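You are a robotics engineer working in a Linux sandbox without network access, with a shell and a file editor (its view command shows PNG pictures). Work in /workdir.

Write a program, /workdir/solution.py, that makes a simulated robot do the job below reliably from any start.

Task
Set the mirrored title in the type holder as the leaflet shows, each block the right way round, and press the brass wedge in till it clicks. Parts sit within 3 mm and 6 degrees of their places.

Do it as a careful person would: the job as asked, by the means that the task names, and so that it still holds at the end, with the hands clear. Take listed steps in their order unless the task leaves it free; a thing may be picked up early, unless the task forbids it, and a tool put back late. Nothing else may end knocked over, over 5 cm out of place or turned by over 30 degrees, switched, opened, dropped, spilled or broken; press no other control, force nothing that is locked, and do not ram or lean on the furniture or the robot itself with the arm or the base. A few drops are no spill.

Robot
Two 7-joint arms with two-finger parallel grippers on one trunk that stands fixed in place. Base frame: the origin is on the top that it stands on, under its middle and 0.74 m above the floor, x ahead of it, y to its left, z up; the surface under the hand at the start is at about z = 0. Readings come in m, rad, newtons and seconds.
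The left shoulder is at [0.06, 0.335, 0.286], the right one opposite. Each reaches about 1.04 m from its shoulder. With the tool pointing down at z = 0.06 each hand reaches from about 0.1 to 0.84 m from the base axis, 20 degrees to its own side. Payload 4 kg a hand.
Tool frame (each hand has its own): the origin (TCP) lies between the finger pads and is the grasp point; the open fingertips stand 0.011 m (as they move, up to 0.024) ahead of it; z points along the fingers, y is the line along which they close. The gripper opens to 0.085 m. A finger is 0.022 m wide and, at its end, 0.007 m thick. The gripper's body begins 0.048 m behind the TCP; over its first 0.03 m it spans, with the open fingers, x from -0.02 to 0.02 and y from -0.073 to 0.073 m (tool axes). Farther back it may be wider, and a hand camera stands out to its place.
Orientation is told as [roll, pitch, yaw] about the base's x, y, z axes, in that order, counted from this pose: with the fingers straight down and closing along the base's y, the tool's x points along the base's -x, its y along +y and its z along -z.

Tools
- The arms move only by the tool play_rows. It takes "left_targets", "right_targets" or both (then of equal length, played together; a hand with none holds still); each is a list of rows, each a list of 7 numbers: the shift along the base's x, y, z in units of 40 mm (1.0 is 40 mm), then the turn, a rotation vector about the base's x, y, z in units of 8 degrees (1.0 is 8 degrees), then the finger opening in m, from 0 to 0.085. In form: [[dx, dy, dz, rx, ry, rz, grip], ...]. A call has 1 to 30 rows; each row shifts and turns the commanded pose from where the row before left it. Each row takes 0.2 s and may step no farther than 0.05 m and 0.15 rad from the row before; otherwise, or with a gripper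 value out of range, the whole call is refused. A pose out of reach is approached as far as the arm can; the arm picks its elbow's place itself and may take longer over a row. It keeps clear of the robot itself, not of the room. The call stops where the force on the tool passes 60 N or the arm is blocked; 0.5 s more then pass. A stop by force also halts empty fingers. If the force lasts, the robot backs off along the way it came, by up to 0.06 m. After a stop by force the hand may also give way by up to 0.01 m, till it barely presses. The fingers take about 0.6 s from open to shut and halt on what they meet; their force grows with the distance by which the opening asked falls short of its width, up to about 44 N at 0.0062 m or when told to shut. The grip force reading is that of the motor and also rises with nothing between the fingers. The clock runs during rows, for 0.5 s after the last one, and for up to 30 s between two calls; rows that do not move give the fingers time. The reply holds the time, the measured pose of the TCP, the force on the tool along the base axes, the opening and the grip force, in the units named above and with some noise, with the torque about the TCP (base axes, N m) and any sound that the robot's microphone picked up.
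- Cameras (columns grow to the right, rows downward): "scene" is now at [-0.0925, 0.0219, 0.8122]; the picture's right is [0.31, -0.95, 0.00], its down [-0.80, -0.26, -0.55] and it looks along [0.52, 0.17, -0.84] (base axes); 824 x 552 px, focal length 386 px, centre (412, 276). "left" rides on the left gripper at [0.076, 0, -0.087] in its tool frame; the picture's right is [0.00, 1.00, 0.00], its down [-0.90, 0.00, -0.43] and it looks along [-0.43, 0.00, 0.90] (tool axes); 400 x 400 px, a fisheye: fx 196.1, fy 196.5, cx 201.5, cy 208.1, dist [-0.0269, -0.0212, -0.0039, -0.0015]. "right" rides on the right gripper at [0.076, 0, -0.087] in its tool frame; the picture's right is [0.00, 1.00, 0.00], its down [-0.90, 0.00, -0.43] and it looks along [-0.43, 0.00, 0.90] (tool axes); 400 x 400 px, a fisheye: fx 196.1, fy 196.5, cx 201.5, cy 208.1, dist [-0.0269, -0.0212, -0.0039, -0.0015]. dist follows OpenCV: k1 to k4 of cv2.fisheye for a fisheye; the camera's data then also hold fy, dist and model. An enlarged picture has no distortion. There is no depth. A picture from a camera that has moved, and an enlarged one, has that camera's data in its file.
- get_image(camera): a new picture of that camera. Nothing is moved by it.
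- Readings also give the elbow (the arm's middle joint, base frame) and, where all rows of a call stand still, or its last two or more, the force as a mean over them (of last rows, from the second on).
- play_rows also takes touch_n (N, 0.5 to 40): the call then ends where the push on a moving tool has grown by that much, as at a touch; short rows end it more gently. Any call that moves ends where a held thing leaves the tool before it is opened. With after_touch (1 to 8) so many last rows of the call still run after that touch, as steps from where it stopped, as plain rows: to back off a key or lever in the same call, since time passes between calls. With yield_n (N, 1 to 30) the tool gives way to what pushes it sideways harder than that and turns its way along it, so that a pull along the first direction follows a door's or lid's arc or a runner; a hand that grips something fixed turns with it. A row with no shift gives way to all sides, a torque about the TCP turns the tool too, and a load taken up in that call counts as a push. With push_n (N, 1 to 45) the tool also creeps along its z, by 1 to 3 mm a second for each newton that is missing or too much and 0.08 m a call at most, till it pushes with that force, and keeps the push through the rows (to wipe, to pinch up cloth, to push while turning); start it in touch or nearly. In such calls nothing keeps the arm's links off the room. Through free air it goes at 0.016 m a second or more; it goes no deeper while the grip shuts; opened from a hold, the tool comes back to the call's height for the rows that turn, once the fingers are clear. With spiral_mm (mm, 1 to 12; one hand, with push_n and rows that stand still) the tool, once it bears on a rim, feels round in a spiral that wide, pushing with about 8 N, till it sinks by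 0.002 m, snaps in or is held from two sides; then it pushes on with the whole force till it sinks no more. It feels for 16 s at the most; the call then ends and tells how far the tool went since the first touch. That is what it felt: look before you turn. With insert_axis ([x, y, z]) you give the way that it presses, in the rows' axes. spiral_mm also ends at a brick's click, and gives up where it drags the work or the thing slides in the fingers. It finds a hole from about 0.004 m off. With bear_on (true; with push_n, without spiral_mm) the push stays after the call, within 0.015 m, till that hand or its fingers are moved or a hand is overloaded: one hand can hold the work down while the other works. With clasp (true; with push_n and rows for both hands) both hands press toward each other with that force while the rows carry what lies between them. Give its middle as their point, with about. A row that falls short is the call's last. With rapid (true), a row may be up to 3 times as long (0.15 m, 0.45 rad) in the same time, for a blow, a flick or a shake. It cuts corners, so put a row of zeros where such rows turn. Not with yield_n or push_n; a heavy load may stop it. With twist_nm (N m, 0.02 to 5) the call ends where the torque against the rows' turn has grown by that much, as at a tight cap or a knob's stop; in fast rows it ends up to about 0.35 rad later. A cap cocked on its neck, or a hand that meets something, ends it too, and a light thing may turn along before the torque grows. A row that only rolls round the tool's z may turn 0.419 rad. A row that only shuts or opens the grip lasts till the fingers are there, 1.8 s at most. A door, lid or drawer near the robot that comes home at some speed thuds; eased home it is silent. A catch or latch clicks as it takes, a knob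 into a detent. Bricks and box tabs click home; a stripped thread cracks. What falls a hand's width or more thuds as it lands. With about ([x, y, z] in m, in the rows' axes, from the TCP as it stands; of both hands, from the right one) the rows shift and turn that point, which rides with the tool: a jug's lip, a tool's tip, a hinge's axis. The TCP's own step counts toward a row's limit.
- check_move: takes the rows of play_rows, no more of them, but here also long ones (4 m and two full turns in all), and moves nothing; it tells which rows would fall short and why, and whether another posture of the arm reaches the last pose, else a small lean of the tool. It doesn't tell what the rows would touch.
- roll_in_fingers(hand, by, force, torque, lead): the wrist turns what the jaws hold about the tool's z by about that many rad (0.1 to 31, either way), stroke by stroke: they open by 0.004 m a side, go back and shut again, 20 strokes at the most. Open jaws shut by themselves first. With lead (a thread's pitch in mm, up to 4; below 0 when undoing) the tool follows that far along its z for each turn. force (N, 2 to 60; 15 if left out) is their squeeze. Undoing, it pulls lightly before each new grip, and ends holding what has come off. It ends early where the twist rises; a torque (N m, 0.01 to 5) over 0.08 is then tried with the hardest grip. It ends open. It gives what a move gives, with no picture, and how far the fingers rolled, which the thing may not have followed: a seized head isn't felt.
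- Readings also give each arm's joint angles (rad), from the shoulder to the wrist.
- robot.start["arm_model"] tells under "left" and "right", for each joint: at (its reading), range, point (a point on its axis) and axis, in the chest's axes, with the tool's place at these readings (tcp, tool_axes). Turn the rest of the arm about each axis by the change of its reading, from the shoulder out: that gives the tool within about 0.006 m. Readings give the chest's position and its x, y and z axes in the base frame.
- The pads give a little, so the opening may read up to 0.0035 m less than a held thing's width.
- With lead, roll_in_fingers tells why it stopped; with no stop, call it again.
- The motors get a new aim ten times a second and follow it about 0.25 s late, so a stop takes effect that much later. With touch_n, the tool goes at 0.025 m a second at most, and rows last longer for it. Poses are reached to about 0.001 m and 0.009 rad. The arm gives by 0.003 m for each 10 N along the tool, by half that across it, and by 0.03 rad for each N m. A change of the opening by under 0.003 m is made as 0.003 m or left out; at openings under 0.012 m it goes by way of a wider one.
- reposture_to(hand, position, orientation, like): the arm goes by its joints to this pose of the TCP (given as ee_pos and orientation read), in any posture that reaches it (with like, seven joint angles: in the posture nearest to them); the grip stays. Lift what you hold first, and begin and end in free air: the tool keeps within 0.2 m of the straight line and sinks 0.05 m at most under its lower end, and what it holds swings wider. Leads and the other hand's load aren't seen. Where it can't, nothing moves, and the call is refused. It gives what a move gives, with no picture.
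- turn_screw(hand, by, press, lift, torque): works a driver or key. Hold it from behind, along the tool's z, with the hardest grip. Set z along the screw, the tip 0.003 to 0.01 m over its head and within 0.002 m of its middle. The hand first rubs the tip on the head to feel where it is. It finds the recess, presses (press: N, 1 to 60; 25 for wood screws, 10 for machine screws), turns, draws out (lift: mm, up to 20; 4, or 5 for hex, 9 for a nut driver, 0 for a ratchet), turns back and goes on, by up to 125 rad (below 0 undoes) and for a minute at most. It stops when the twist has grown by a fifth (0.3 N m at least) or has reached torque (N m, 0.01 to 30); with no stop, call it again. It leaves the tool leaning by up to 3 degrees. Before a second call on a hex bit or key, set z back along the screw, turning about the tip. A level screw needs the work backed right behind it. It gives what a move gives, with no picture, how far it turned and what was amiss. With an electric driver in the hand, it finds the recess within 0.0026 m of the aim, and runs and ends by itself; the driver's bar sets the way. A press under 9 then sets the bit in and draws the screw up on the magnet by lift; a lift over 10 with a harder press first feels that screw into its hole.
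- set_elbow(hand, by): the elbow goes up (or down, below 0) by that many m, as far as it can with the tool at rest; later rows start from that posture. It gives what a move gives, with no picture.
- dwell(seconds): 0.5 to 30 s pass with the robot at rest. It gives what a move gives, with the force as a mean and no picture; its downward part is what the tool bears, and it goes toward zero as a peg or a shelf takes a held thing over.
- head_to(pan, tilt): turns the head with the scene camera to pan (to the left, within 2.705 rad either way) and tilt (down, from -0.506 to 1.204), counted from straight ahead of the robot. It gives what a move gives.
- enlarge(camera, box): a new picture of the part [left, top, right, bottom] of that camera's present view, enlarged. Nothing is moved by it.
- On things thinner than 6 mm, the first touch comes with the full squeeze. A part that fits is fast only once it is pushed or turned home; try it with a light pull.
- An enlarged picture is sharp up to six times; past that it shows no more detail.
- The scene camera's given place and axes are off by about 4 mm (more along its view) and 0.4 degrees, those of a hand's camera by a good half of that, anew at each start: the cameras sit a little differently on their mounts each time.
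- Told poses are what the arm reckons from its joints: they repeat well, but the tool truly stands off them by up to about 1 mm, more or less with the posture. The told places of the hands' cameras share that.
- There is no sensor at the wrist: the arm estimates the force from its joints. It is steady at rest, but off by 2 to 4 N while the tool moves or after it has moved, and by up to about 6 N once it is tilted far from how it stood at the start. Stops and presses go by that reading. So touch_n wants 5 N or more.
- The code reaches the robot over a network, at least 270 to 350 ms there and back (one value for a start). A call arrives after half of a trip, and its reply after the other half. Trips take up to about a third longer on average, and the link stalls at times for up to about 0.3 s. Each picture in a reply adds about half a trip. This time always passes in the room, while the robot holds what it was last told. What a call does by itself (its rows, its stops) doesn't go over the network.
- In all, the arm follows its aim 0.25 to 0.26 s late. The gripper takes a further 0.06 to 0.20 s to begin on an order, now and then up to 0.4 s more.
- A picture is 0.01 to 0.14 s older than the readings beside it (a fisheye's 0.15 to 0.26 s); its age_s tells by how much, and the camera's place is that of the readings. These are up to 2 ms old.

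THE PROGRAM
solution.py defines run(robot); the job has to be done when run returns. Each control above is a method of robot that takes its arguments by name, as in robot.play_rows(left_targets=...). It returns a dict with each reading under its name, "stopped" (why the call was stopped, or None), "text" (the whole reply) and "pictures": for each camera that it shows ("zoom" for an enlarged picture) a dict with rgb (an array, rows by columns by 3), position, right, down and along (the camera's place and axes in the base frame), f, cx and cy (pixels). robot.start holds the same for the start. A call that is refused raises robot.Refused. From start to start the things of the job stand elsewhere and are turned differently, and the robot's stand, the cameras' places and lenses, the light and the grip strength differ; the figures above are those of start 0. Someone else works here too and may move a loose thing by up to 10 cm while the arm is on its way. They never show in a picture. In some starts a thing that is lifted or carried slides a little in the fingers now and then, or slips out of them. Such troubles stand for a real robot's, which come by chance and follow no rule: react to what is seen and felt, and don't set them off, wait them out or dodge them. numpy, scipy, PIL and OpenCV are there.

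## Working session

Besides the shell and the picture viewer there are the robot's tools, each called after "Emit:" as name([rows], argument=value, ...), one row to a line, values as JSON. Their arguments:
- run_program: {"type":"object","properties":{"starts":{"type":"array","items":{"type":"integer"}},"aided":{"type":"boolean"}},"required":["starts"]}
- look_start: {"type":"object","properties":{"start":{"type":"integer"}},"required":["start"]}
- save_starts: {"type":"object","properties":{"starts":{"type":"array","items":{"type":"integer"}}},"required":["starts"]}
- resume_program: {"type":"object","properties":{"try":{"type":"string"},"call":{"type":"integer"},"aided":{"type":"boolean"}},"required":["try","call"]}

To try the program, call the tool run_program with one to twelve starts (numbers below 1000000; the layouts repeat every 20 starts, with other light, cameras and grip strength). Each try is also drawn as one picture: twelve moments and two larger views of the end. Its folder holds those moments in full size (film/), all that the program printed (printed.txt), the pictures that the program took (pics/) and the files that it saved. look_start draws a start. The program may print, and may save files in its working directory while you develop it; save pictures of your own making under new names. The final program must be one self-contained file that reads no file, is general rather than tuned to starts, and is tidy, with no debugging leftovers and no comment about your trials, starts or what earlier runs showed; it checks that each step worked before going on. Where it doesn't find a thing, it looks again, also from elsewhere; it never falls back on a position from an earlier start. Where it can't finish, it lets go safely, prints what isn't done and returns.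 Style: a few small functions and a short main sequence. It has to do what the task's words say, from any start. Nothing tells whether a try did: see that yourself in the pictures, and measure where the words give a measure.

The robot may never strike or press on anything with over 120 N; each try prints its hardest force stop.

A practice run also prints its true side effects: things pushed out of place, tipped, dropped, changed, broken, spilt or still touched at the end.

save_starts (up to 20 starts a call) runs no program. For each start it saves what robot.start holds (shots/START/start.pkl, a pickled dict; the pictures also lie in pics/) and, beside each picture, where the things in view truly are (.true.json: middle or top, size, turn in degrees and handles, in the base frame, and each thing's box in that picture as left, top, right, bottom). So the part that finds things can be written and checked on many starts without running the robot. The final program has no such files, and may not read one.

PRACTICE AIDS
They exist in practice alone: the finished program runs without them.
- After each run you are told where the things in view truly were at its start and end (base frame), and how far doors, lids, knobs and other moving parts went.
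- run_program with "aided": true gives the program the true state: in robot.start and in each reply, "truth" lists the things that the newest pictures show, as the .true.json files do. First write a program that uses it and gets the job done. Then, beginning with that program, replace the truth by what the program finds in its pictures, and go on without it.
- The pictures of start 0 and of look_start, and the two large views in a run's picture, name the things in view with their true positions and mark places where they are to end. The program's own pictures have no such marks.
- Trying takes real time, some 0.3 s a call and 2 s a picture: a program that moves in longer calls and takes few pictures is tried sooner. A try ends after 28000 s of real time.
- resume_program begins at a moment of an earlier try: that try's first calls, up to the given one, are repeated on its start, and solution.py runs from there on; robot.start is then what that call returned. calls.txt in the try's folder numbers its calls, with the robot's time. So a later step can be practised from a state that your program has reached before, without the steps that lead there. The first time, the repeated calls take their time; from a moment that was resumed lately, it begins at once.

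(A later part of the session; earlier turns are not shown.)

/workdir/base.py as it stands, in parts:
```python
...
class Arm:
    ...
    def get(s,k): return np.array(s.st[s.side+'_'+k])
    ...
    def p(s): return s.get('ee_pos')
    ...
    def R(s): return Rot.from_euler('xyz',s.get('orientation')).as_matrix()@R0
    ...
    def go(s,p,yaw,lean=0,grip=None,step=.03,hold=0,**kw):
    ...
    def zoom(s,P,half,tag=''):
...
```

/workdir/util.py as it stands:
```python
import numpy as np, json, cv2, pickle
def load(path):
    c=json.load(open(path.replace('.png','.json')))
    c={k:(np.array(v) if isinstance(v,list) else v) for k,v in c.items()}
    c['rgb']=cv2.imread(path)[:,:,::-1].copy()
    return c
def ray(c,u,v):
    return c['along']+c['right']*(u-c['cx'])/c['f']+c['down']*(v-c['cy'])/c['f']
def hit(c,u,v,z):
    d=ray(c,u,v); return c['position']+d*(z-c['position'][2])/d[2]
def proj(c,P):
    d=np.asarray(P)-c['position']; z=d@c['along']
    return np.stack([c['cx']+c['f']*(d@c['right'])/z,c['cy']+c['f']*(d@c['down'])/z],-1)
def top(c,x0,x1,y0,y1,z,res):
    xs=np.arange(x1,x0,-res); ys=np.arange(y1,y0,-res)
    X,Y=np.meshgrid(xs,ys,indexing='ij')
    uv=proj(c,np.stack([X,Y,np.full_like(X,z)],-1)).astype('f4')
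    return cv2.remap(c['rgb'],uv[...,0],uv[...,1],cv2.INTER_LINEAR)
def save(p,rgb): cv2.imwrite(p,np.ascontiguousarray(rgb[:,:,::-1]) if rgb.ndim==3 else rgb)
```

View /workdir/v/a.png

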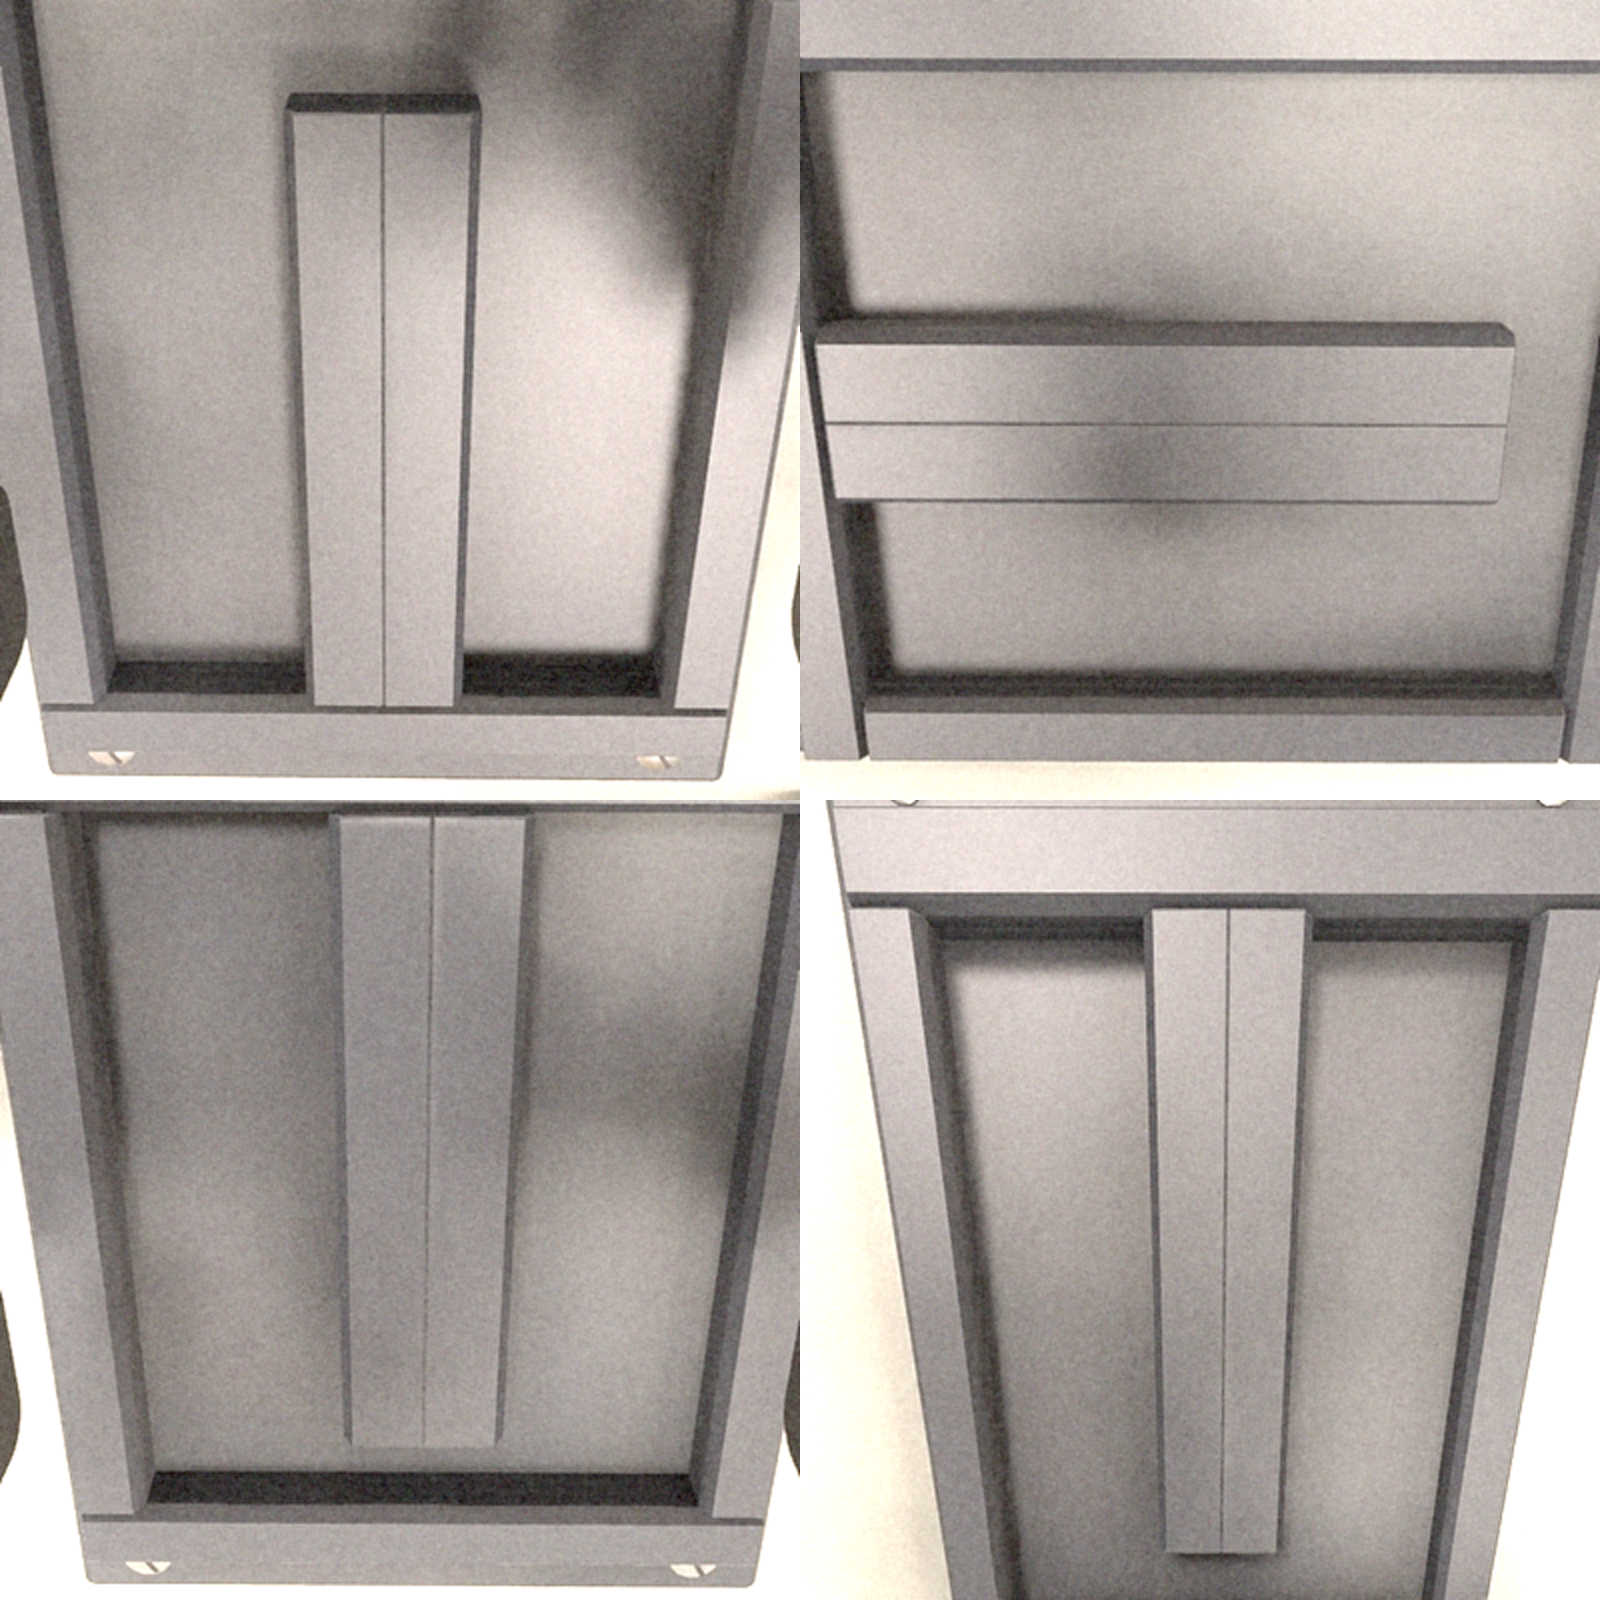

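```bash
cd /workdir; cat > meas.py <<'E'
from util import *
from scipy.optimize import least_squares
from scipy.spatial.transform import Rotation as Rot
from scipy.ndimage import map_coordinates, gaussian_filter1d
L=pickle.load(open('runs/004_start0/log.pkl','rb'))[:18]
L=[z for i,z in enumerate(L) if i!=14]
for z in L: z['g']=np.log(cv2.GaussianBlur(z['rgb'].astype('f4').mean(2),(0,0),.7)+8)
names='a b zp zr xl xr yo ym xe zc ymc xlc xrc yoc'.split()
d0=dict(a=.0785,b=.0565,zp=.005,zr=.015,xl=-.0542,xr=.0542,yo=.0435,ym=.009,xe=.039,zc=.012,ymc=.0105,xlc=-.0527,xrc=.0527,yoc=.042)
def edges(d):
    # p0,p1,bright side direction, face normal for visibility (or None), name
    E=[]
    for s in (1,-1):
        E+=[((-.07,s*d['b'],d['zp']),(.07,s*d['b'],d['zp']),(0,s,0),('in',(0,s,0)),'b'),
            ((s*d['a'],-.05,d['zp']),(s*d['a'],.05,d['zp']),(s,0,0),('in',(s,0,0)),'a'),
            ((-.048,s*d['yo'],d['zr']),(.048,s*d['yo'],d['zr']),(0,s,0),('face',(0,-s,.4)),'yo'),
            ((-.048,s*d['ym'],d['zr']),(.035,s*d['ym'],d['zr']),(0,-s,0),('face',(0,s,.4)),'ym'),
            ((-.048,s*d['ymc'],d['zc']),(.035,s*d['ymc'],d['zc']),(0,s,0),('sil',(0,s,0),(0,s,.4)),'ymc'),
            ((-.048,s*d['ymc'],d['zp']),(.035,s*d['ymc'],d['zp']),(0,s,0),('face',(0,s,-.1)),'ymf'),
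            ((-.045,s*d['yoc'],d['zc']),(.045,s*d['yoc'],d['zc']),(0,-s,0),('sil',(0,-s,0),(0,-s,.4)),'yoc')]
        E+=[((d['xl'],s*.013,d['zr']),(d['xl'],s*.04,d['zr']),(-1,0,0),('face',(1,0,.4)),'xl'),
            ((d['xr'],s*.003,d['zr']),(d['xr'],s*.04,d['zr']),(1,0,0),('face',(-1,0,.4)),'xr'),
            ((d['xlc'],s*.013,d['zc']),(d['xlc'],s*.038,d['zc']),(-1,0,0),('face',(1,0,-.1)),'xlc'),
            ((d['xrc'],s*.003,d['zc']),(d['xrc'],s*.038,d['zc']),(1,0,0),('face',(-1,0,-.1)),'xrc')]
    E+=[((d['xe'],-.007,d['zr']),(d['xe'],.007,d['zr']),(-1,0,0),('face',(1,0,-.1)),'xe')]
    return E
def unpack(v):
    d=dict(zip(names,v[9:9+len(names)]))
    return d
def cam(z,v,k):
    Rc=np.stack([z['right'],z['down'],z['along']],1)
    e=v[9+len(names)+6*(k//2):][:6]
    Rc2=Rot.from_rotvec(e[3:]).as_matrix()@Rc@Rot.from_rotvec(v[6:9]).as_matrix()
    return dict(z,position=z['position']+z['tR']@v[3:6]+e[:3],right=Rc2[:,0],down=Rc2[:,1],along=Rc2[:,2])
def world(v,P): return np.asarray(P)@Rot.from_euler('z',v[2]).as_matrix().T+[v[0],v[1],0]
T=np.linspace(0,1,16)[:,None]
K=[i for i in range(18) if i!=14]
def measure(v,rng):
    obs=[]
    for k,z in zip(K,L):
        c=cam(z,v,k); C=(c['position']-[v[0],v[1],0])@Rot.from_euler('z',v[2]).as_matrix()
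        for ei,(p0,p1,b,vis,nm) in enumerate(edges(unpack(v))):
            if rng>.001 and nm in('ymc','yoc','xlc','xrc','ymf'): continue
            P=np.array(p0)+(np.array(p1)-p0)*T; V=C-P
            ok={'in':lambda:V@vis[1]<0,'face':lambda:V@vis[1]>0,'sil':lambda:(V@vis[1]<0)&(V@vis[2]>.01)}[vis[0]]()
            if nm=='b': ok&=(V@vis[1])>-.35*V[:,2]
            uv=proj(c,world(v,P)); t=uv[-1]-uv[0]; t/=np.linalg.norm(t); n=np.array([-t[1],t[0]])
            db=(proj(c,world(v,P+np.array(b)*1e-3))-uv)@n; sc=abs(db).mean()*1e3
            if db.mean()<0:n=-n
            ok&=(uv.min(1)>10)&(uv.max(1)<390)
            w=max(2.,rng*sc); s=np.arange(-w-1,w+1.01,.25)
            G=uv[:,None,None]+s[None,:,None,None]*n+np.arange(-4,5)[None,None,:,None]*t
            pr=map_coordinates(z['g'],[G[...,1],G[...,0]],order=1,mode='nearest').mean(2)
            g=gaussian_filter1d(pr,2,axis=1,order=1,mode='nearest')*4
            j=g[:,4:-4].argmax(1)+4; ok&=(g[np.arange(16),j]>.03)&(j>4)&(j<len(s)-5)
            if ok.any(): obs.append((k,z,ei,T[ok],(uv+s[j][:,None]*n)[ok],n,nm))
    return obs
def res(v,obs,sig,split=False):
    E=edges(unpack(v)); out=[]; cams={k:cam(z,v,k) for k,z in zip(K,L)}
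    for k,z,ei,t,uv,n,nm in obs:
        p0,p1=map(np.array,E[ei][:2]); out.append((proj(cams[k],world(v,p0+(p1-p0)*t))-uv)@n)
    if split: return out
    e=v[9+len(names):].reshape(-1,6)
    return np.concatenate(out+[(v[9:9+len(names)]-list(d0.values()))/.003,v[3:6]/.003,(e[:,:3]/sig).ravel(),(e[:,3:]/(sig*2)).ravel()])
v=np.r_[.2,-.0215,np.radians(-135),np.zeros(6),list(d0.values()),np.zeros(54)]
for rng,sig in [(.004,1e-5),(.002,1e-4),(.0012,1e-4),(.0008,1e-4),(.0006,1e-4)]:
    obs=measure(v,rng)
    v=least_squares(res,v,args=(obs,sig),loss='soft_l1',f_scale=.5,x_scale=1e-3,max_nfev=12).x
    r=res(v,obs,sig,True)
    print(np.round(v[:2]*1e3,2),np.degrees(v[2]),np.round(v[3:6]*1e3,2),np.round(np.degrees(v[6:9]),2),{k:round(float(x)*1e3,2) for k,x in unpack(v).items()},np.median(abs(np.concatenate(r))))
print(np.round(v[9+len(names):].reshape(-1,6)*1e3,2))
for nm in names+['ymf']:
    x=[a for a,o in zip(r,obs) if o[-1]==nm]
    if x: x=np.concatenate(x); print(nm,len(x),np.round(np.median(abs(x)),2))
ims=[]
for k,z in zip(K,L):
    if k in(3,7,13,15):
        im=cv2.resize((np.clip(z['rgb']/130.,0,1)**.7*255).astype('u1'),None,fx=2,fy=2); c=cam(z,v,k)
        for p0,p1,*_ in edges(unpack(v)):
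            for q in proj(c,world(v,np.array(p0)+(np.array(p1)-p0)*T)): cv2.circle(im,tuple(np.round(q*2+.5).astype(int)),1,(255,0,0),-1)
        ims.append(im)
save('v/a.png',np.vstack([np.hstack(ims[:2]),np.hstack(ims[2:])]))
pickle.dump(v,open('v/calib0.pkl','wb'))
E
time python meas.py
```

```text
[200.76 -24.2 ] -135.01127929606614 [ 0.57 -0.33  0.34] [ 0.01  0.   -0.01] {'a': 79.18, 'b': 57.31, 'zp': 5.29, 'zr': 15.05, 'xl': -54.12, 'xr': 54.06, 'yo': 44.28, 'ym': 10.51, 'xe': 39.16, 'zc': 12.0, 'ymc': 10.5, 'xlc': -52.7, 'xrc': 52.7, 'yoc': 42.0} 0.4536590955891572
[200.78 -24.33] -135.0445856782631 [ 0.16 -0.43  0.08] [ 0.19  0.07 -0.22] {'a': 79.67, 'b': 57.67, 'zp': 4.25, 'zr': 15.47, 'xl': -54.23, 'xr': 54.25, 'yo': 44.34, 'ym': 10.56, 'xe': 39.32, 'zc': 12.0, 'ymc': 10.5, 'xlc': -52.7, 'xrc': 52.7, 'yoc': 42.0} 0.12033534728503521
[200.79 -24.32] -135.09320539244595 [ 0.3  -0.34 -0.06] [ 0.16  0.04 -0.19] {'a': 79.76, 'b': 57.71, 'zp': 4.26, 'zr': 15.51, 'xl': -54.29, 'xr': 54.36, 'yo': 44.38, 'ym': 10.57, 'xe': 39.4, 'zc': 12.0, 'ymc': 10.5, 'xlc': -52.7, 'xrc': 52.7, 'yoc': 42.0} 0.12865932814038347
[200.79 -24.3 ] -135.1054402502707 [ 0.22 -0.4   0.28] [ 0.17  0.05 -0.16] {'a': 79.66, 'b': 57.64, 'zp': 4.14, 'zr': 15.35, 'xl': -54.17, 'xr': 54.3, 'yo': 44.33, 'ym': 10.56, 'xe': 39.34, 'zc': 13.4, 'ymc': 10.97, 'xlc': -52.22, 'xrc': 52.5, 'yoc': 42.0} 0.17923887810051797
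[200.78 -24.3 ] -135.1023439142078 [ 0.33 -0.39  0.26] [ 0.14  0.05 -0.17] {'a': 79.67, 'b': 57.65, 'zp': 4.17, 'zr': 15.3, 'xl': -54.23, 'xr': 54.33, 'yo': 44.36, 'ym': 10.57, 'xe': 39.36, 'zc': 13.38, 'ymc': 11.6, 'xlc': -52.31, 'xrc': 52.52, 'yoc': 42.0} 0.211789230000212
[[ 0.14  0.    0.09  0.01 -0.05 -0.02]
 [-0.11  0.16 -0.02  0.01  0.02  0.04]
 [ 0.05 -0.06 -0.04 -0.04 -0.03 -0.02]
 [-0.01 -0.2  -0.01 -0.04 -0.    0.03]
 [-0.03  0.02 -0.01 -0.    0.02 -0.01]
 [ 0.01  0.11 -0.04  0.04 -0.02 -0.  ]
 [-0.08  0.02  0.02 -0.01  0.03 -0.03]
 [ 0.02 -0.02  0.   -0.01 -0.01  0.  ]
 [ 0.02 -0.02  0.03 -0.03 -0.02  0.01]]
a 277 0.1
b 148 0.05
xl 361 0.23
xr 329 0.08
yo 481 0.09
ym 543 0.2
xe 32 0.5
ymc 63 0.58
xlc 297 0.53
xrc 249 0.25
ymf 77 0.78
real	0m18.420s
user	0m21.369s
sys	0m0.210s
```

```bash
cd /workdir; cat > glyph0.py <<'E'
from util import *
from scipy.spatial.transform import Rotation as Rot
L=pickle.load(open('runs/004_start0/log.pkl','rb'))[18:]
v=pickle.load(open('v/calib0.pkl','rb'))
def cam(z):
    Rc=np.stack([z['right'],z['down'],z['along']],1)@Rot.from_rotvec(v[6:9]).as_matrix()
    return dict(z,position=z['position']+z['tR']@v[3:6],right=Rc[:,0],down=Rc[:,1],along=Rc[:,2])
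L=[cam(z) for z in L]
if __name__=='__main__':
    ims=[]
    for i in (0,2,6,8,10,12,14,16):
        z=L[i]; t=eval(z['tag'][4:]); c=np.array(t['centre']); R=Rot.from_euler('z',t['yaw'],degrees=True).as_matrix()
        g=(np.arange(400)-199.5)*1e-4; X,Y=np.meshgrid(g,-g)
        P=np.stack([X,Y,0*X],-1)@R.T+[c[0],c[1],t['foot_top_z'][1]]
        uv=proj(z,P).astype('f4'); im=cv2.remap(z['rgb'],uv[...,0],uv[...,1],cv2.INTER_CUBIC)
        for k in range(0,400,50): im[k,::4]=255; im[::4,k]=255
        ims.append(im)
    save('v/a.png',np.vstack([np.hstack(ims[:4]),np.hstack(ims[4:])]))
E
python glyph0.py
```

```text
(no output)
```

View /workdir/v/a.png

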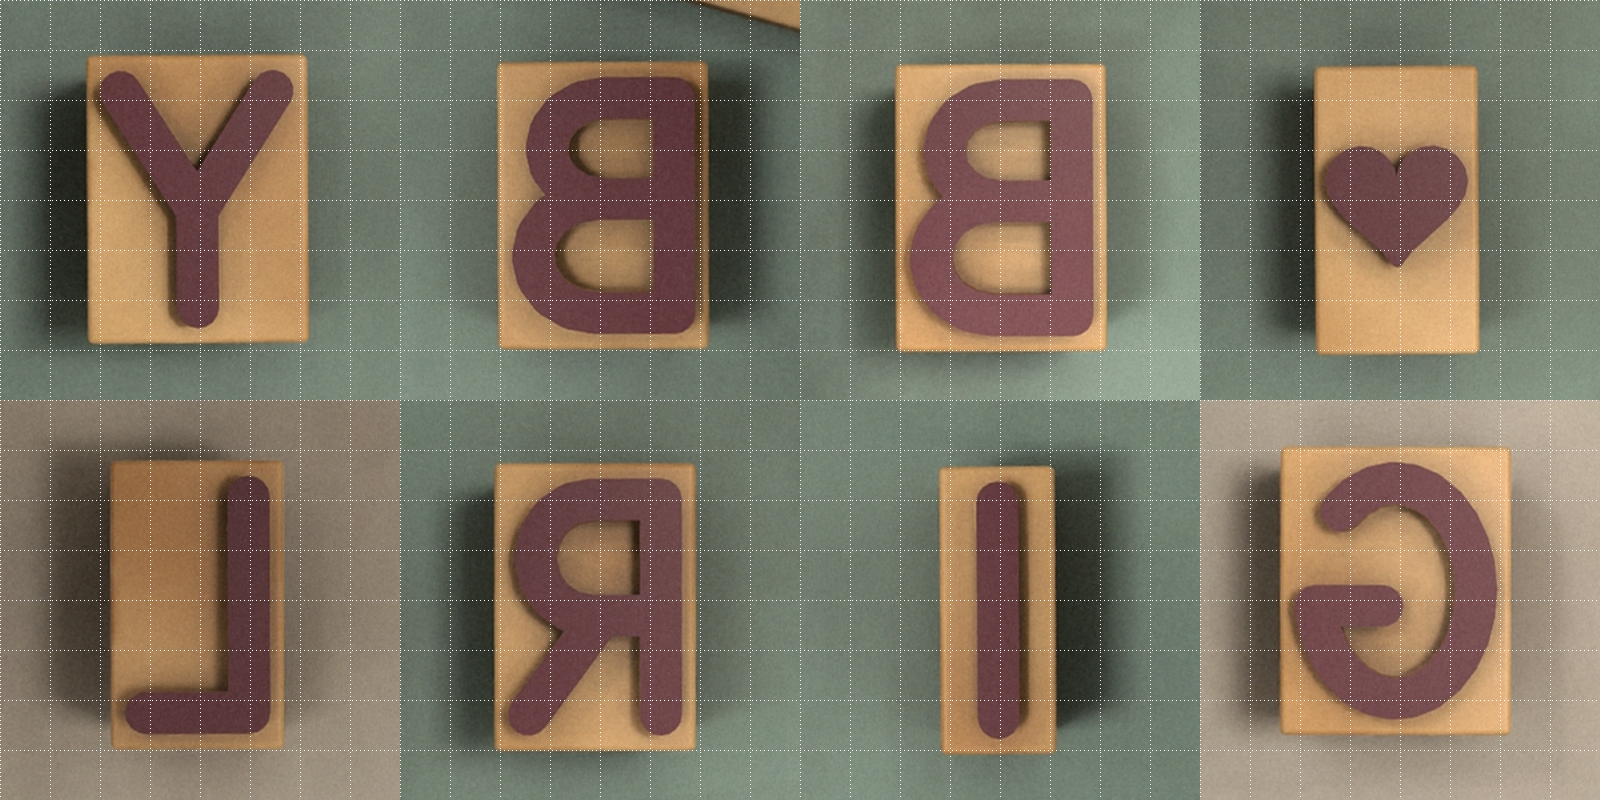

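```bash
cd /workdir; cat base.py > solution.py; cat >> solution.py <<'E'
def run(robot):
    st=dict(robot.start); L=Arm(robot,'left',st); R=Arm(robot,'right',st)
    R.go([.3025,-.19,.5],0)
    H=np.array([.20078,-.0243,0]); hy=np.radians(-135.1); HR=Rot.from_euler('z',hy).as_matrix()
    W=lambda x,y,z:H+HR@np.array([x,y,z])*1e-3
    py=hy+np.pi
    L.go([.36,.2,.25],py,grip=0.0)
    for nm,(x,y) in dict(table=(0,100),floor=(0,27.5),rail=(0,0)).items():
        L.go(W(x,y,55),py,hold=2)
        r=L.go(W(x,y,15),py,step=.002,touch_n=5); print(nm,r['text'][:200]); r=robot.dwell(seconds=.5); st.update(r); print('TOUCH',nm,L.p,L.get('wrist_force'))
        L.go(W(x,y,55),py)
    L.go(W(0,100,55),py,grip=.03,hold=4)
    r=L.go(W(0,100,15),py,step=.002,touch_n=5); r=robot.dwell(seconds=.5); st.update(r); print('TOUCH table30',L.p,L.get('wrist_force'))
    L.go(W(0,100,80),py)
    wid=[23,22,25,22,17,18,21,12,24]; x=-52.6
    for i in range(10):
        if i==4: x=-52.6
        ts=[t for t in robot.get_image(camera='scene')['truth'] if t['name'] in('type block','locking wedge')]
        if i<9:
            t=[t for t in ts if t['name']=='type block' and abs(t['size'][0]*1e3-wid[i])<.4 and np.linalg.norm(np.array(t['centre'])-H)>.08][0]
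            y=np.radians(t['yaw'])+np.pi; off=max(0,11.5-wid[i]/2)
            tgt=(x+wid[i]/2+off,27.45 if i<4 else -27.45); x+=wid[i]; w=.030; ty=py
            c=np.array(t['centre'])+off*1e-3*np.array([np.cos(y+np.pi),np.sin(y+np.pi),0])
        else:
            t=[t for t in ts if t['name']=='locking wedge'][0]; c=np.array(t['centre']); y=np.radians(t['yaw'])-np.pi/2; ty=hy-np.pi/2; w=.012; tgt=(46,0); off=0
        z=t['foot_top_z'][0]+.0365
        print('=====',i,t)
        L.go([c[0],c[1],.075],y,grip=w+.012,hold=2)
        L.zoom(t['centre'],.03 if i<9 else .055,'obl %s'%t)
        L.go([c[0],c[1],z],y,step=.01,hold=1)
        L.go([c[0],c[1],z],y,grip=w-.005,hold=4)
        L.go([c[0],c[1],.08],y,step=.015)
        L.go(W(tgt[0]+(1.5 if i<9 else 0),tgt[1],75),ty,step=.02,hold=2)
        L.zoom(L.p-[0,0,.025],.03 if i<9 else .055,'hand %d'%i)
        L.go(W(tgt[0]+(1.5 if i<9 else 0),tgt[1],67),ty,step=.02,hold=2)
        r=L.go(W(tgt[0]+(1.5 if i<9 else 0),tgt[1],38),ty,step=.002,touch_n=6); print(r['text'][:100])
        r=robot.dwell(seconds=.5); st.update(r); print('DOWN',L.p,L.get('wrist_force'))
        if i<9:
            L.go(W(tgt[0]-.7,tgt[1],L.p[2]*1e3+1),ty,step=.001,hold=2)
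        L.zoom(L.p-[0,0,.025],.05,'down %d'%i)
        L.go(L.p,ty,grip=w+.008,hold=4)
        L.go(L.p+[0,0,.04],ty,step=.015)
        L.zoom(W(0,0,20),.06,'after %d'%i)
    L.go(W(46,0,62),py,grip=0,hold=4)
    r=L.go(W(46,0,40),py,step=.001,touch_n=30); print(r['text'])
    L.go(W(46,0,80),py,grip=.085)
    L.go(W(-40,0,90),py,hold=2)
    L.zoom(W(0,0,20),.06,'end')
E
```

```text
(no output)
```

Emit:
run_program(starts=[0], aided=true)

```text
start 0: the program ran to its end; ended at 349 s after 185 calls; force stops 0; side effects: none; picture: runs/005_start0/film.png
truly, at the start (base frame, m): type block middle [0.311, 0.137, 0.018], turned 61.0 degrees; type block middle [0.408, 0.153, 0.018], turned -106.0 degrees; type block middle [0.372, 0.236, 0.018], turned -124.0 degrees; type block middle [0.276, 0.182, 0.018], turned -138.0 degrees; type block middle [0.342, 0.186, 0.018], turned -118.0 degrees; type block middle [0.487, 0.279, 0.012], turned -104.0 degrees; type block middle [0.29, 0.236, 0.018], turned -128.0 degrees; type block middle [0.366, 0.103, 0.018], turned -121.0 degrees; type block middle [0.546, 0.24, 0.012], turned 86.0 degrees; locking wedge middle [0.282, 0.089, 0.017], turned -122.0 degrees; type board middle [0.331, 0.169, 0.005], turned -122.0 degrees; leaflet middle [0.618, 0.004, 0.133], turned -135.0 degrees; leaflet middle [0.314, -0.3, 0.133], turned -135.0 degrees; tie ribbon middle [0.084, -0.148, 0.001]
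truly, at the end (base frame, m): type block middle [0.25, -0.015, 0.02], turned -135.0 degrees; type block middle [0.234, -0.031, 0.02], turned -135.0 degrees; type block middle [0.217, -0.047, 0.02], turned -135.0 degrees; type block middle [0.2, -0.064, 0.02], turned -135.0 degrees; type block middle [0.213, 0.026, 0.02], turned -135.0 degrees; type block middle [0.201, 0.014, 0.02], turned -135.0 degrees; type block middle [0.187, 0.0, 0.02], turned -135.0 degrees; type block middle [0.175, -0.012, 0.02], turned -135.0 degrees; type block middle [0.163, -0.024, 0.02], turned -135.0 degrees; locking wedge middle [0.168, -0.058, 0.019], turned -135.0 degrees; type board middle [0.331, 0.169, 0.005], turned -122.0 degrees; tie ribbon middle [0.084, -0.148, 0.001]; leaflet middle [0.314, -0.3, 0.133], turned -135.0 degrees; leaflet middle [0.618, 0.004, 0.133], turned -135.0 degrees
ft_ee_pos: [0.1678, -0.0569, 0.0459]
left_orientation: [0.004, 0.006, 2.358]
left_wr
DOWN [ 0.1678 -0.0569  0.0459] [-1.2  0.9  0.8]
left t 333.4 p [ 0.1678 -0.0569  0.0458] o [ 0.    -0.003  2.358] q [ 1.26   0.625 -0.047  1.995  0.052  0.527 -0.56 ] F [ 0.1  0.2 -1. ] op 0.02 0.2 None [] 0.6
   err [ 0.   0.  -0.1] [0.12 0.12 0.2 ]
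left t 335.0 p [ 0.1681 -0.0572  0.0861] o [ 0.    -0.004  2.349] q [ 1.251  0.539 -0.059  1.963  0.049  0.644 -0.55 ] F [ 2.4 -0.3 -1.2] op 0.02 0.1 None [] 0.4
   err [ 0.3 -0.3  0.3] [ 0.16  0.16 -0.31]
left t 339.8 p [ 0.168  -0.0576  0.0612] o [0.    0.002 0.782] q [ 0.962  0.651 -0.476  1.974  0.489  0.63   0.602] F [ 0.6 -0.9  2.2] op 0.0 34.3 None [] 1.3
   err [-0.2 -0.8 -0.8] [-0.08  0.08 -0.09]
left t 345.1 p [ 0.1678 -0.0576  0.0533] o [0.    0.    0.782] q [ 0.972  0.667 -0.464  1.979  0.501  0.611  0.59 ] F [-0.7  1.2  1. ] op 0.0 34.0 stopped in row 22 (left hand): the force on the tool changed by as much as was asked; the commanded pose now lies on the row's line, as far along as the tool got [] 1.7
   err [-0.4 -0.8 13.3] [ 0.    0.   -0.09]
time_s: 345.1
left_ee_pos: [0.1678, -0.0576, 0.0533]
left_orientation: [0.0, 0.0, 0.782]
left_wrist_force: [-0.7, 1.2, 1.0]
left_ft_torque: [-0.16, -0.2, 0.0]
left_opening: 0.0
left_grip_force: 34.0
left_joint angles: [0.972, 0.667, -0.464, 1.979, 0.501, 0.611, 0.59]
left_elbow: [0.2099, 0.1209, 0.6181]
right_ee_pos: [0.3018, -0.1894, 0.4995]
right_orientation: [0.0, 0.0, -0.002]
right_wrist_force: [0.5, 0.6, 0.0]
right_ft_torque: [-0.17, 0.09, 0.09]
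right_opening: 0.0853
right_grip_force: 0.1
right_joint angles: [0.592, -0.044, 0.065, 1.281, 0.003, 1.904, 2.615]
right_elbow: [0.0479, -0.344, 0.7059]
left joints allow a turn about the tool's z of: [3.142, -4.887]
chest position: [-0.0001, 0.0001, 0.2858]
chest axes: [[1.0, 0.0, 0.0], [0.0, 1.0, 0.0], [0.0, 0.0, 1.0]]
head pan, tilt: [0.312, 0.99]
heard: snap
stopped in row 22 (left hand): the force on the tool changed by as much as was asked; the commanded pose now lies on the row's line, as far along as the tool got
left t 346.7 p [ 0.1688 -0.0562  0.0795] o [-0.001  0.002  0.782] q [ 0.937  0.613 -0.508  1.963  0.463  0.677  0.627] F [-0.6 -0.5 -0.6] op 0.0853 0.1 None [] 0.5
   err [ 0.6  0.6 -0.5] [-0.12  0.04 -0.09]
left t 348.6 p [0.2284 0.0036 0.0902] o [-0.002  0.002  0.789] q [ 0.695  0.543 -0.543  2.063  0.454  0.651  0.81 ] F [ 1.3 -0.4 -0.4] op 0.0853 0.0 None [] 0.5
   err [-0.7 -0.3  0.2] [-0.16 -0.    0.31]
```

```bash
cd /workdir; grep -n -E "TOUCH|DOWN|=====|heard" runs/005_start0/printed.txt | cut -c1-150; awk '/===== 1 /,/===== 2 /' runs/005_start0/printed.txt | cut -c1-230; python -c "
from util import *
L=pickle.load(open('runs/005_start0/log.pkl','rb'))
print(len(L)); print([round(z['f']) for z in L])
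ims=[z['rgb'] for z in L]
save('v/a.png',np.vstack([np.hstack([ims[i] for i in r]) for r in [(8,9,10,11),(28,29,30,31),(36,37,38,39)]]))
"
```

```text
18:TOUCH table [ 0.2705 -0.0945  0.0242] [ 0.2 -0.4  2.2]
33:TOUCH floor [ 0.22   -0.044   0.0319] [ 1.3 -0.4  1.4]
48:TOUCH rail [ 0.2014 -0.0252  0.0418] [0.4 0.6 1.1]
55:TOUCH table30 [ 0.271  -0.0951  0.0239] [-0.2 -0.3  0.5]
58:===== 0 {'name': 'type block', 'centre': [0.311, 0.137, 0.018], 'size': [0.023, 0.03, 0.023], 'yaw': 61.0, 'tilt': 0, 'foot_top_z': [0.006, 0.029]}
77:DOWN [ 0.2485 -0.0161  0.0451] [ 2.5 -1.5  0.9]
84:===== 1 {'name': 'type block', 'centre': [0.408, 0.153, 0.018], 'size': [0.022, 0.03, 0.023], 'yaw': -106.0, 'tilt': 0, 'foot_top_z': [0.006, 0.029
103:DOWN [ 0.2325 -0.0321  0.0443] [0.4 1.3 0. ]
110:===== 2 {'name': 'type block', 'centre': [0.372, 0.236, 0.018], 'size': [0.025, 0.03, 0.023], 'yaw': -124.0, 'tilt': 0, 'foot_top_z': [0.006, 0.02
129:DOWN [ 0.2152 -0.0491  0.0443] [-0.4 -0.2  2.1]
136:===== 3 {'name': 'type block', 'centre': [0.276, 0.182, 0.018], 'size': [0.022, 0.03, 0.023], 'yaw': -138.0, 'tilt': 0, 'foot_top_z': [0.006, 0.02
155:DOWN [ 0.1989 -0.0652  0.0447] [1.6 1.  2.9]
162:===== 4 {'name': 'type block', 'centre': [0.342, 0.186, 0.018], 'size': [0.017, 0.03, 0.023], 'yaw': -118.0, 'tilt': 0, 'foot_top_z': [0.006, 0.02
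181:DOWN [0.2095 0.0231 0.044 ] [1.1 0.6 1.9]
188:===== 5 {'name': 'type block', 'centre': [0.487, 0.279, 0.012], 'size': [0.018, 0.03, 0.023], 'yaw': -104.0, 'tilt': 0, 'foot_top_z': [0.0, 0.023]
207:DOWN [0.1972 0.0105 0.0444] [ 0.4 -1.5  2.2]
214:===== 6 {'name': 'type block', 'centre': [0.29, 0.236, 0.018], 'size': [0.021, 0.03, 0.023], 'yaw': -128.0, 'tilt': 0, 'foot_top_z': [0.006, 0.029
233:DOWN [ 0.1844 -0.0023  0.0446] [-1.1 -1.2  1.4]
240:===== 7 {'name': 'type block', 'centre': [0.366, 0.103, 0.018], 'size': [0.012, 0.03, 0.023], 'yaw': -121.0, 'tilt': 0, 'foot_top_z': [0.006, 0.02
259:DOWN [ 0.1702 -0.017   0.0447] [0.9 0.5 2.1]
266:===== 8 {'name': 'type block', 'centre': [0.546, 0.24, 0.012], 'size': [0.024, 0.03, 0.023], 'yaw': 86.0, 'tilt': 0, 'foot_top_z': [0.0, 0.023]}
287:DOWN [ 0.161  -0.0256  0.0446] [-1.9  0.6  2.4]
294:===== 9 {'name': 'locking wedge', 'centre': [0.282, 0.089, 0.017], 'size': [0.012, 0.084, 0.021], 'yaw': -122.0, 'tilt': 0, 'foot_top_z': [0.006, 
314:DOWN [ 0.1678 -0.0569  0.0459] [-1.2  0.9  0.8]
344:heard: snap
===== 1 {'name': 'type block', 'centre': [0.408, 0.153, 0.018], 'size': [0.022, 0.03, 0.023], 'yaw': -106.0, 'tilt': 0, 'foot_top_z': [0.006, 0.029]}
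left t 85.3 p [0.4082 0.1536 0.0746] o [0.004 0.005 1.281] q [ 0.246  0.569 -0.298  2.005  0.272  0.607  1.134] F [ 0.2 -0.3  1.5] op 0.0421 0.0 None [] 0.6
   err [ 0.3  1.1 -0.4] [-0.21  0.3  -0.6 ]
left t 87.7 p [0.4078 0.1524 0.0424] o [-0.003  0.     1.299] q [ 0.291  0.635 -0.25   2.033  0.309  0.506  1.077] F [-0.2  1.   0.7] op 0.0421 0.0 None [] 0.4
   err [-0.1 -0.1 -0.1] [-0.05 -0.17  0.43]
left t 89.6 p [0.4077 0.1526 0.0425] o [ 0.002 -0.007  1.29 ] q [ 0.297  0.637 -0.248  2.026  0.314  0.517  1.079] F [ 0.9 -0.2  0.5] op 0.03 25.2 None [] 0.6
   err [-0.2  0.1  0. ] [ 0.42 -0.   -0.09]
left t 91.2 p [0.4076 0.1523 0.0803] o [0.    0.005 1.291] q [ 0.243  0.555 -0.307  2.004  0.269  0.62   1.124] F [-1.   0.2 -1.7] op 0.03 25.3 None [] 0.5
   err [-0.3 -0.2  0.3] [-0.28  0.08 -0.03]
left t 95.2 p [ 0.2324 -0.0319  0.075 ] o [-0.002 -0.005  0.78 ] q [ 0.857  0.597 -0.382  1.97   0.367  0.642  0.887] F [ 1.3  0.7 -0.7] op 0.03 26.0 None [] 1.3
   err [0.5 0.1 0. ] [ 0.12 -0.28 -0.21]
left t 97.2 p [ 0.2322 -0.0323  0.0671] o [0.003 0.003 0.788] q [ 0.855  0.614 -0.377  1.974  0.367  0.621  0.881] F [1.9 2.  1.3] op 0.03 25.3 None [] 0.5
   err [ 0.3 -0.3  0.1] [-0.    0.24  0.25]
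left t 101.2 p [ 0.2324 -0.0321  0.0443] o [0.   0.   0.78] q [ 0.88   0.66  -0.346  1.991  0.403  0.557  0.857] F [0.6 1.3 0.2] op 0.03 25.3 stopped in row 15 (left hand): the force on the tool changed by as much as was asked; th
   err [ 0.5 -0.1  6.3] [ 0.    0.   -0.21]
time_s: 101.2
left_ee_pos: [0.2324, -0.0321, 0.0443]
left_orientation: [0.0, 0.0, 0.78]
left_wrist_f
DOWN [ 0.2325 -0.0321  0.0443] [0.4 1.3 0. ]
left t 104.5 p [ 0.2332 -0.031   0.0454] o [0.   0.   0.78] q [ 0.876  0.656 -0.347  1.993  0.403  0.559  0.86 ] F [ 0.5  1.5 -0.3] op 0.03 25.7 None [] 0.5
   err [-0.3 -0.5  0.1] [ 0.    0.   -0.21]
left t 106.8 p [ 0.2329 -0.0308  0.0451] o [0.    0.    0.789] q [ 0.878  0.656 -0.344  1.995  0.401  0.555  0.852] F [-0.8 -0.6  0.6] op 0.0381 0.1 None [] 0.5
   err [-0.3  0.2 -0.3] [0.   0.   0.31]
left t 108.3 p [ 0.2326 -0.0306  0.0853] o [-0.003  0.     0.782] q [ 0.833  0.574 -0.405  1.967  0.354  0.665  0.899] F [ 0.6  0.9 -0.6] op 0.0381 0.2 None [] 0.4
   err [-0.3  0.2  0.2] [-0.12 -0.12 -0.09]
===== 2 {'name': 'type block', 'centre': [0.372, 0.236, 0.018], 'size': [0.025, 0.03, 0.023], 'yaw': -124.0, 'tilt': 0, 'foot_top_z': [0.006, 0.029]}
41
[1058, 838, 456, 405, 1056, 838, 460, 460, 1056, 838, 460, 498, 1062, 838, 456, 528, 1062, 840, 456, 396, 1105, 838, 456, 447, 1055, 848, 456, 483, 1051, 848, 456, 518, 1081, 848, 460, 523, 538, 399, 456, 480, 436]
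```

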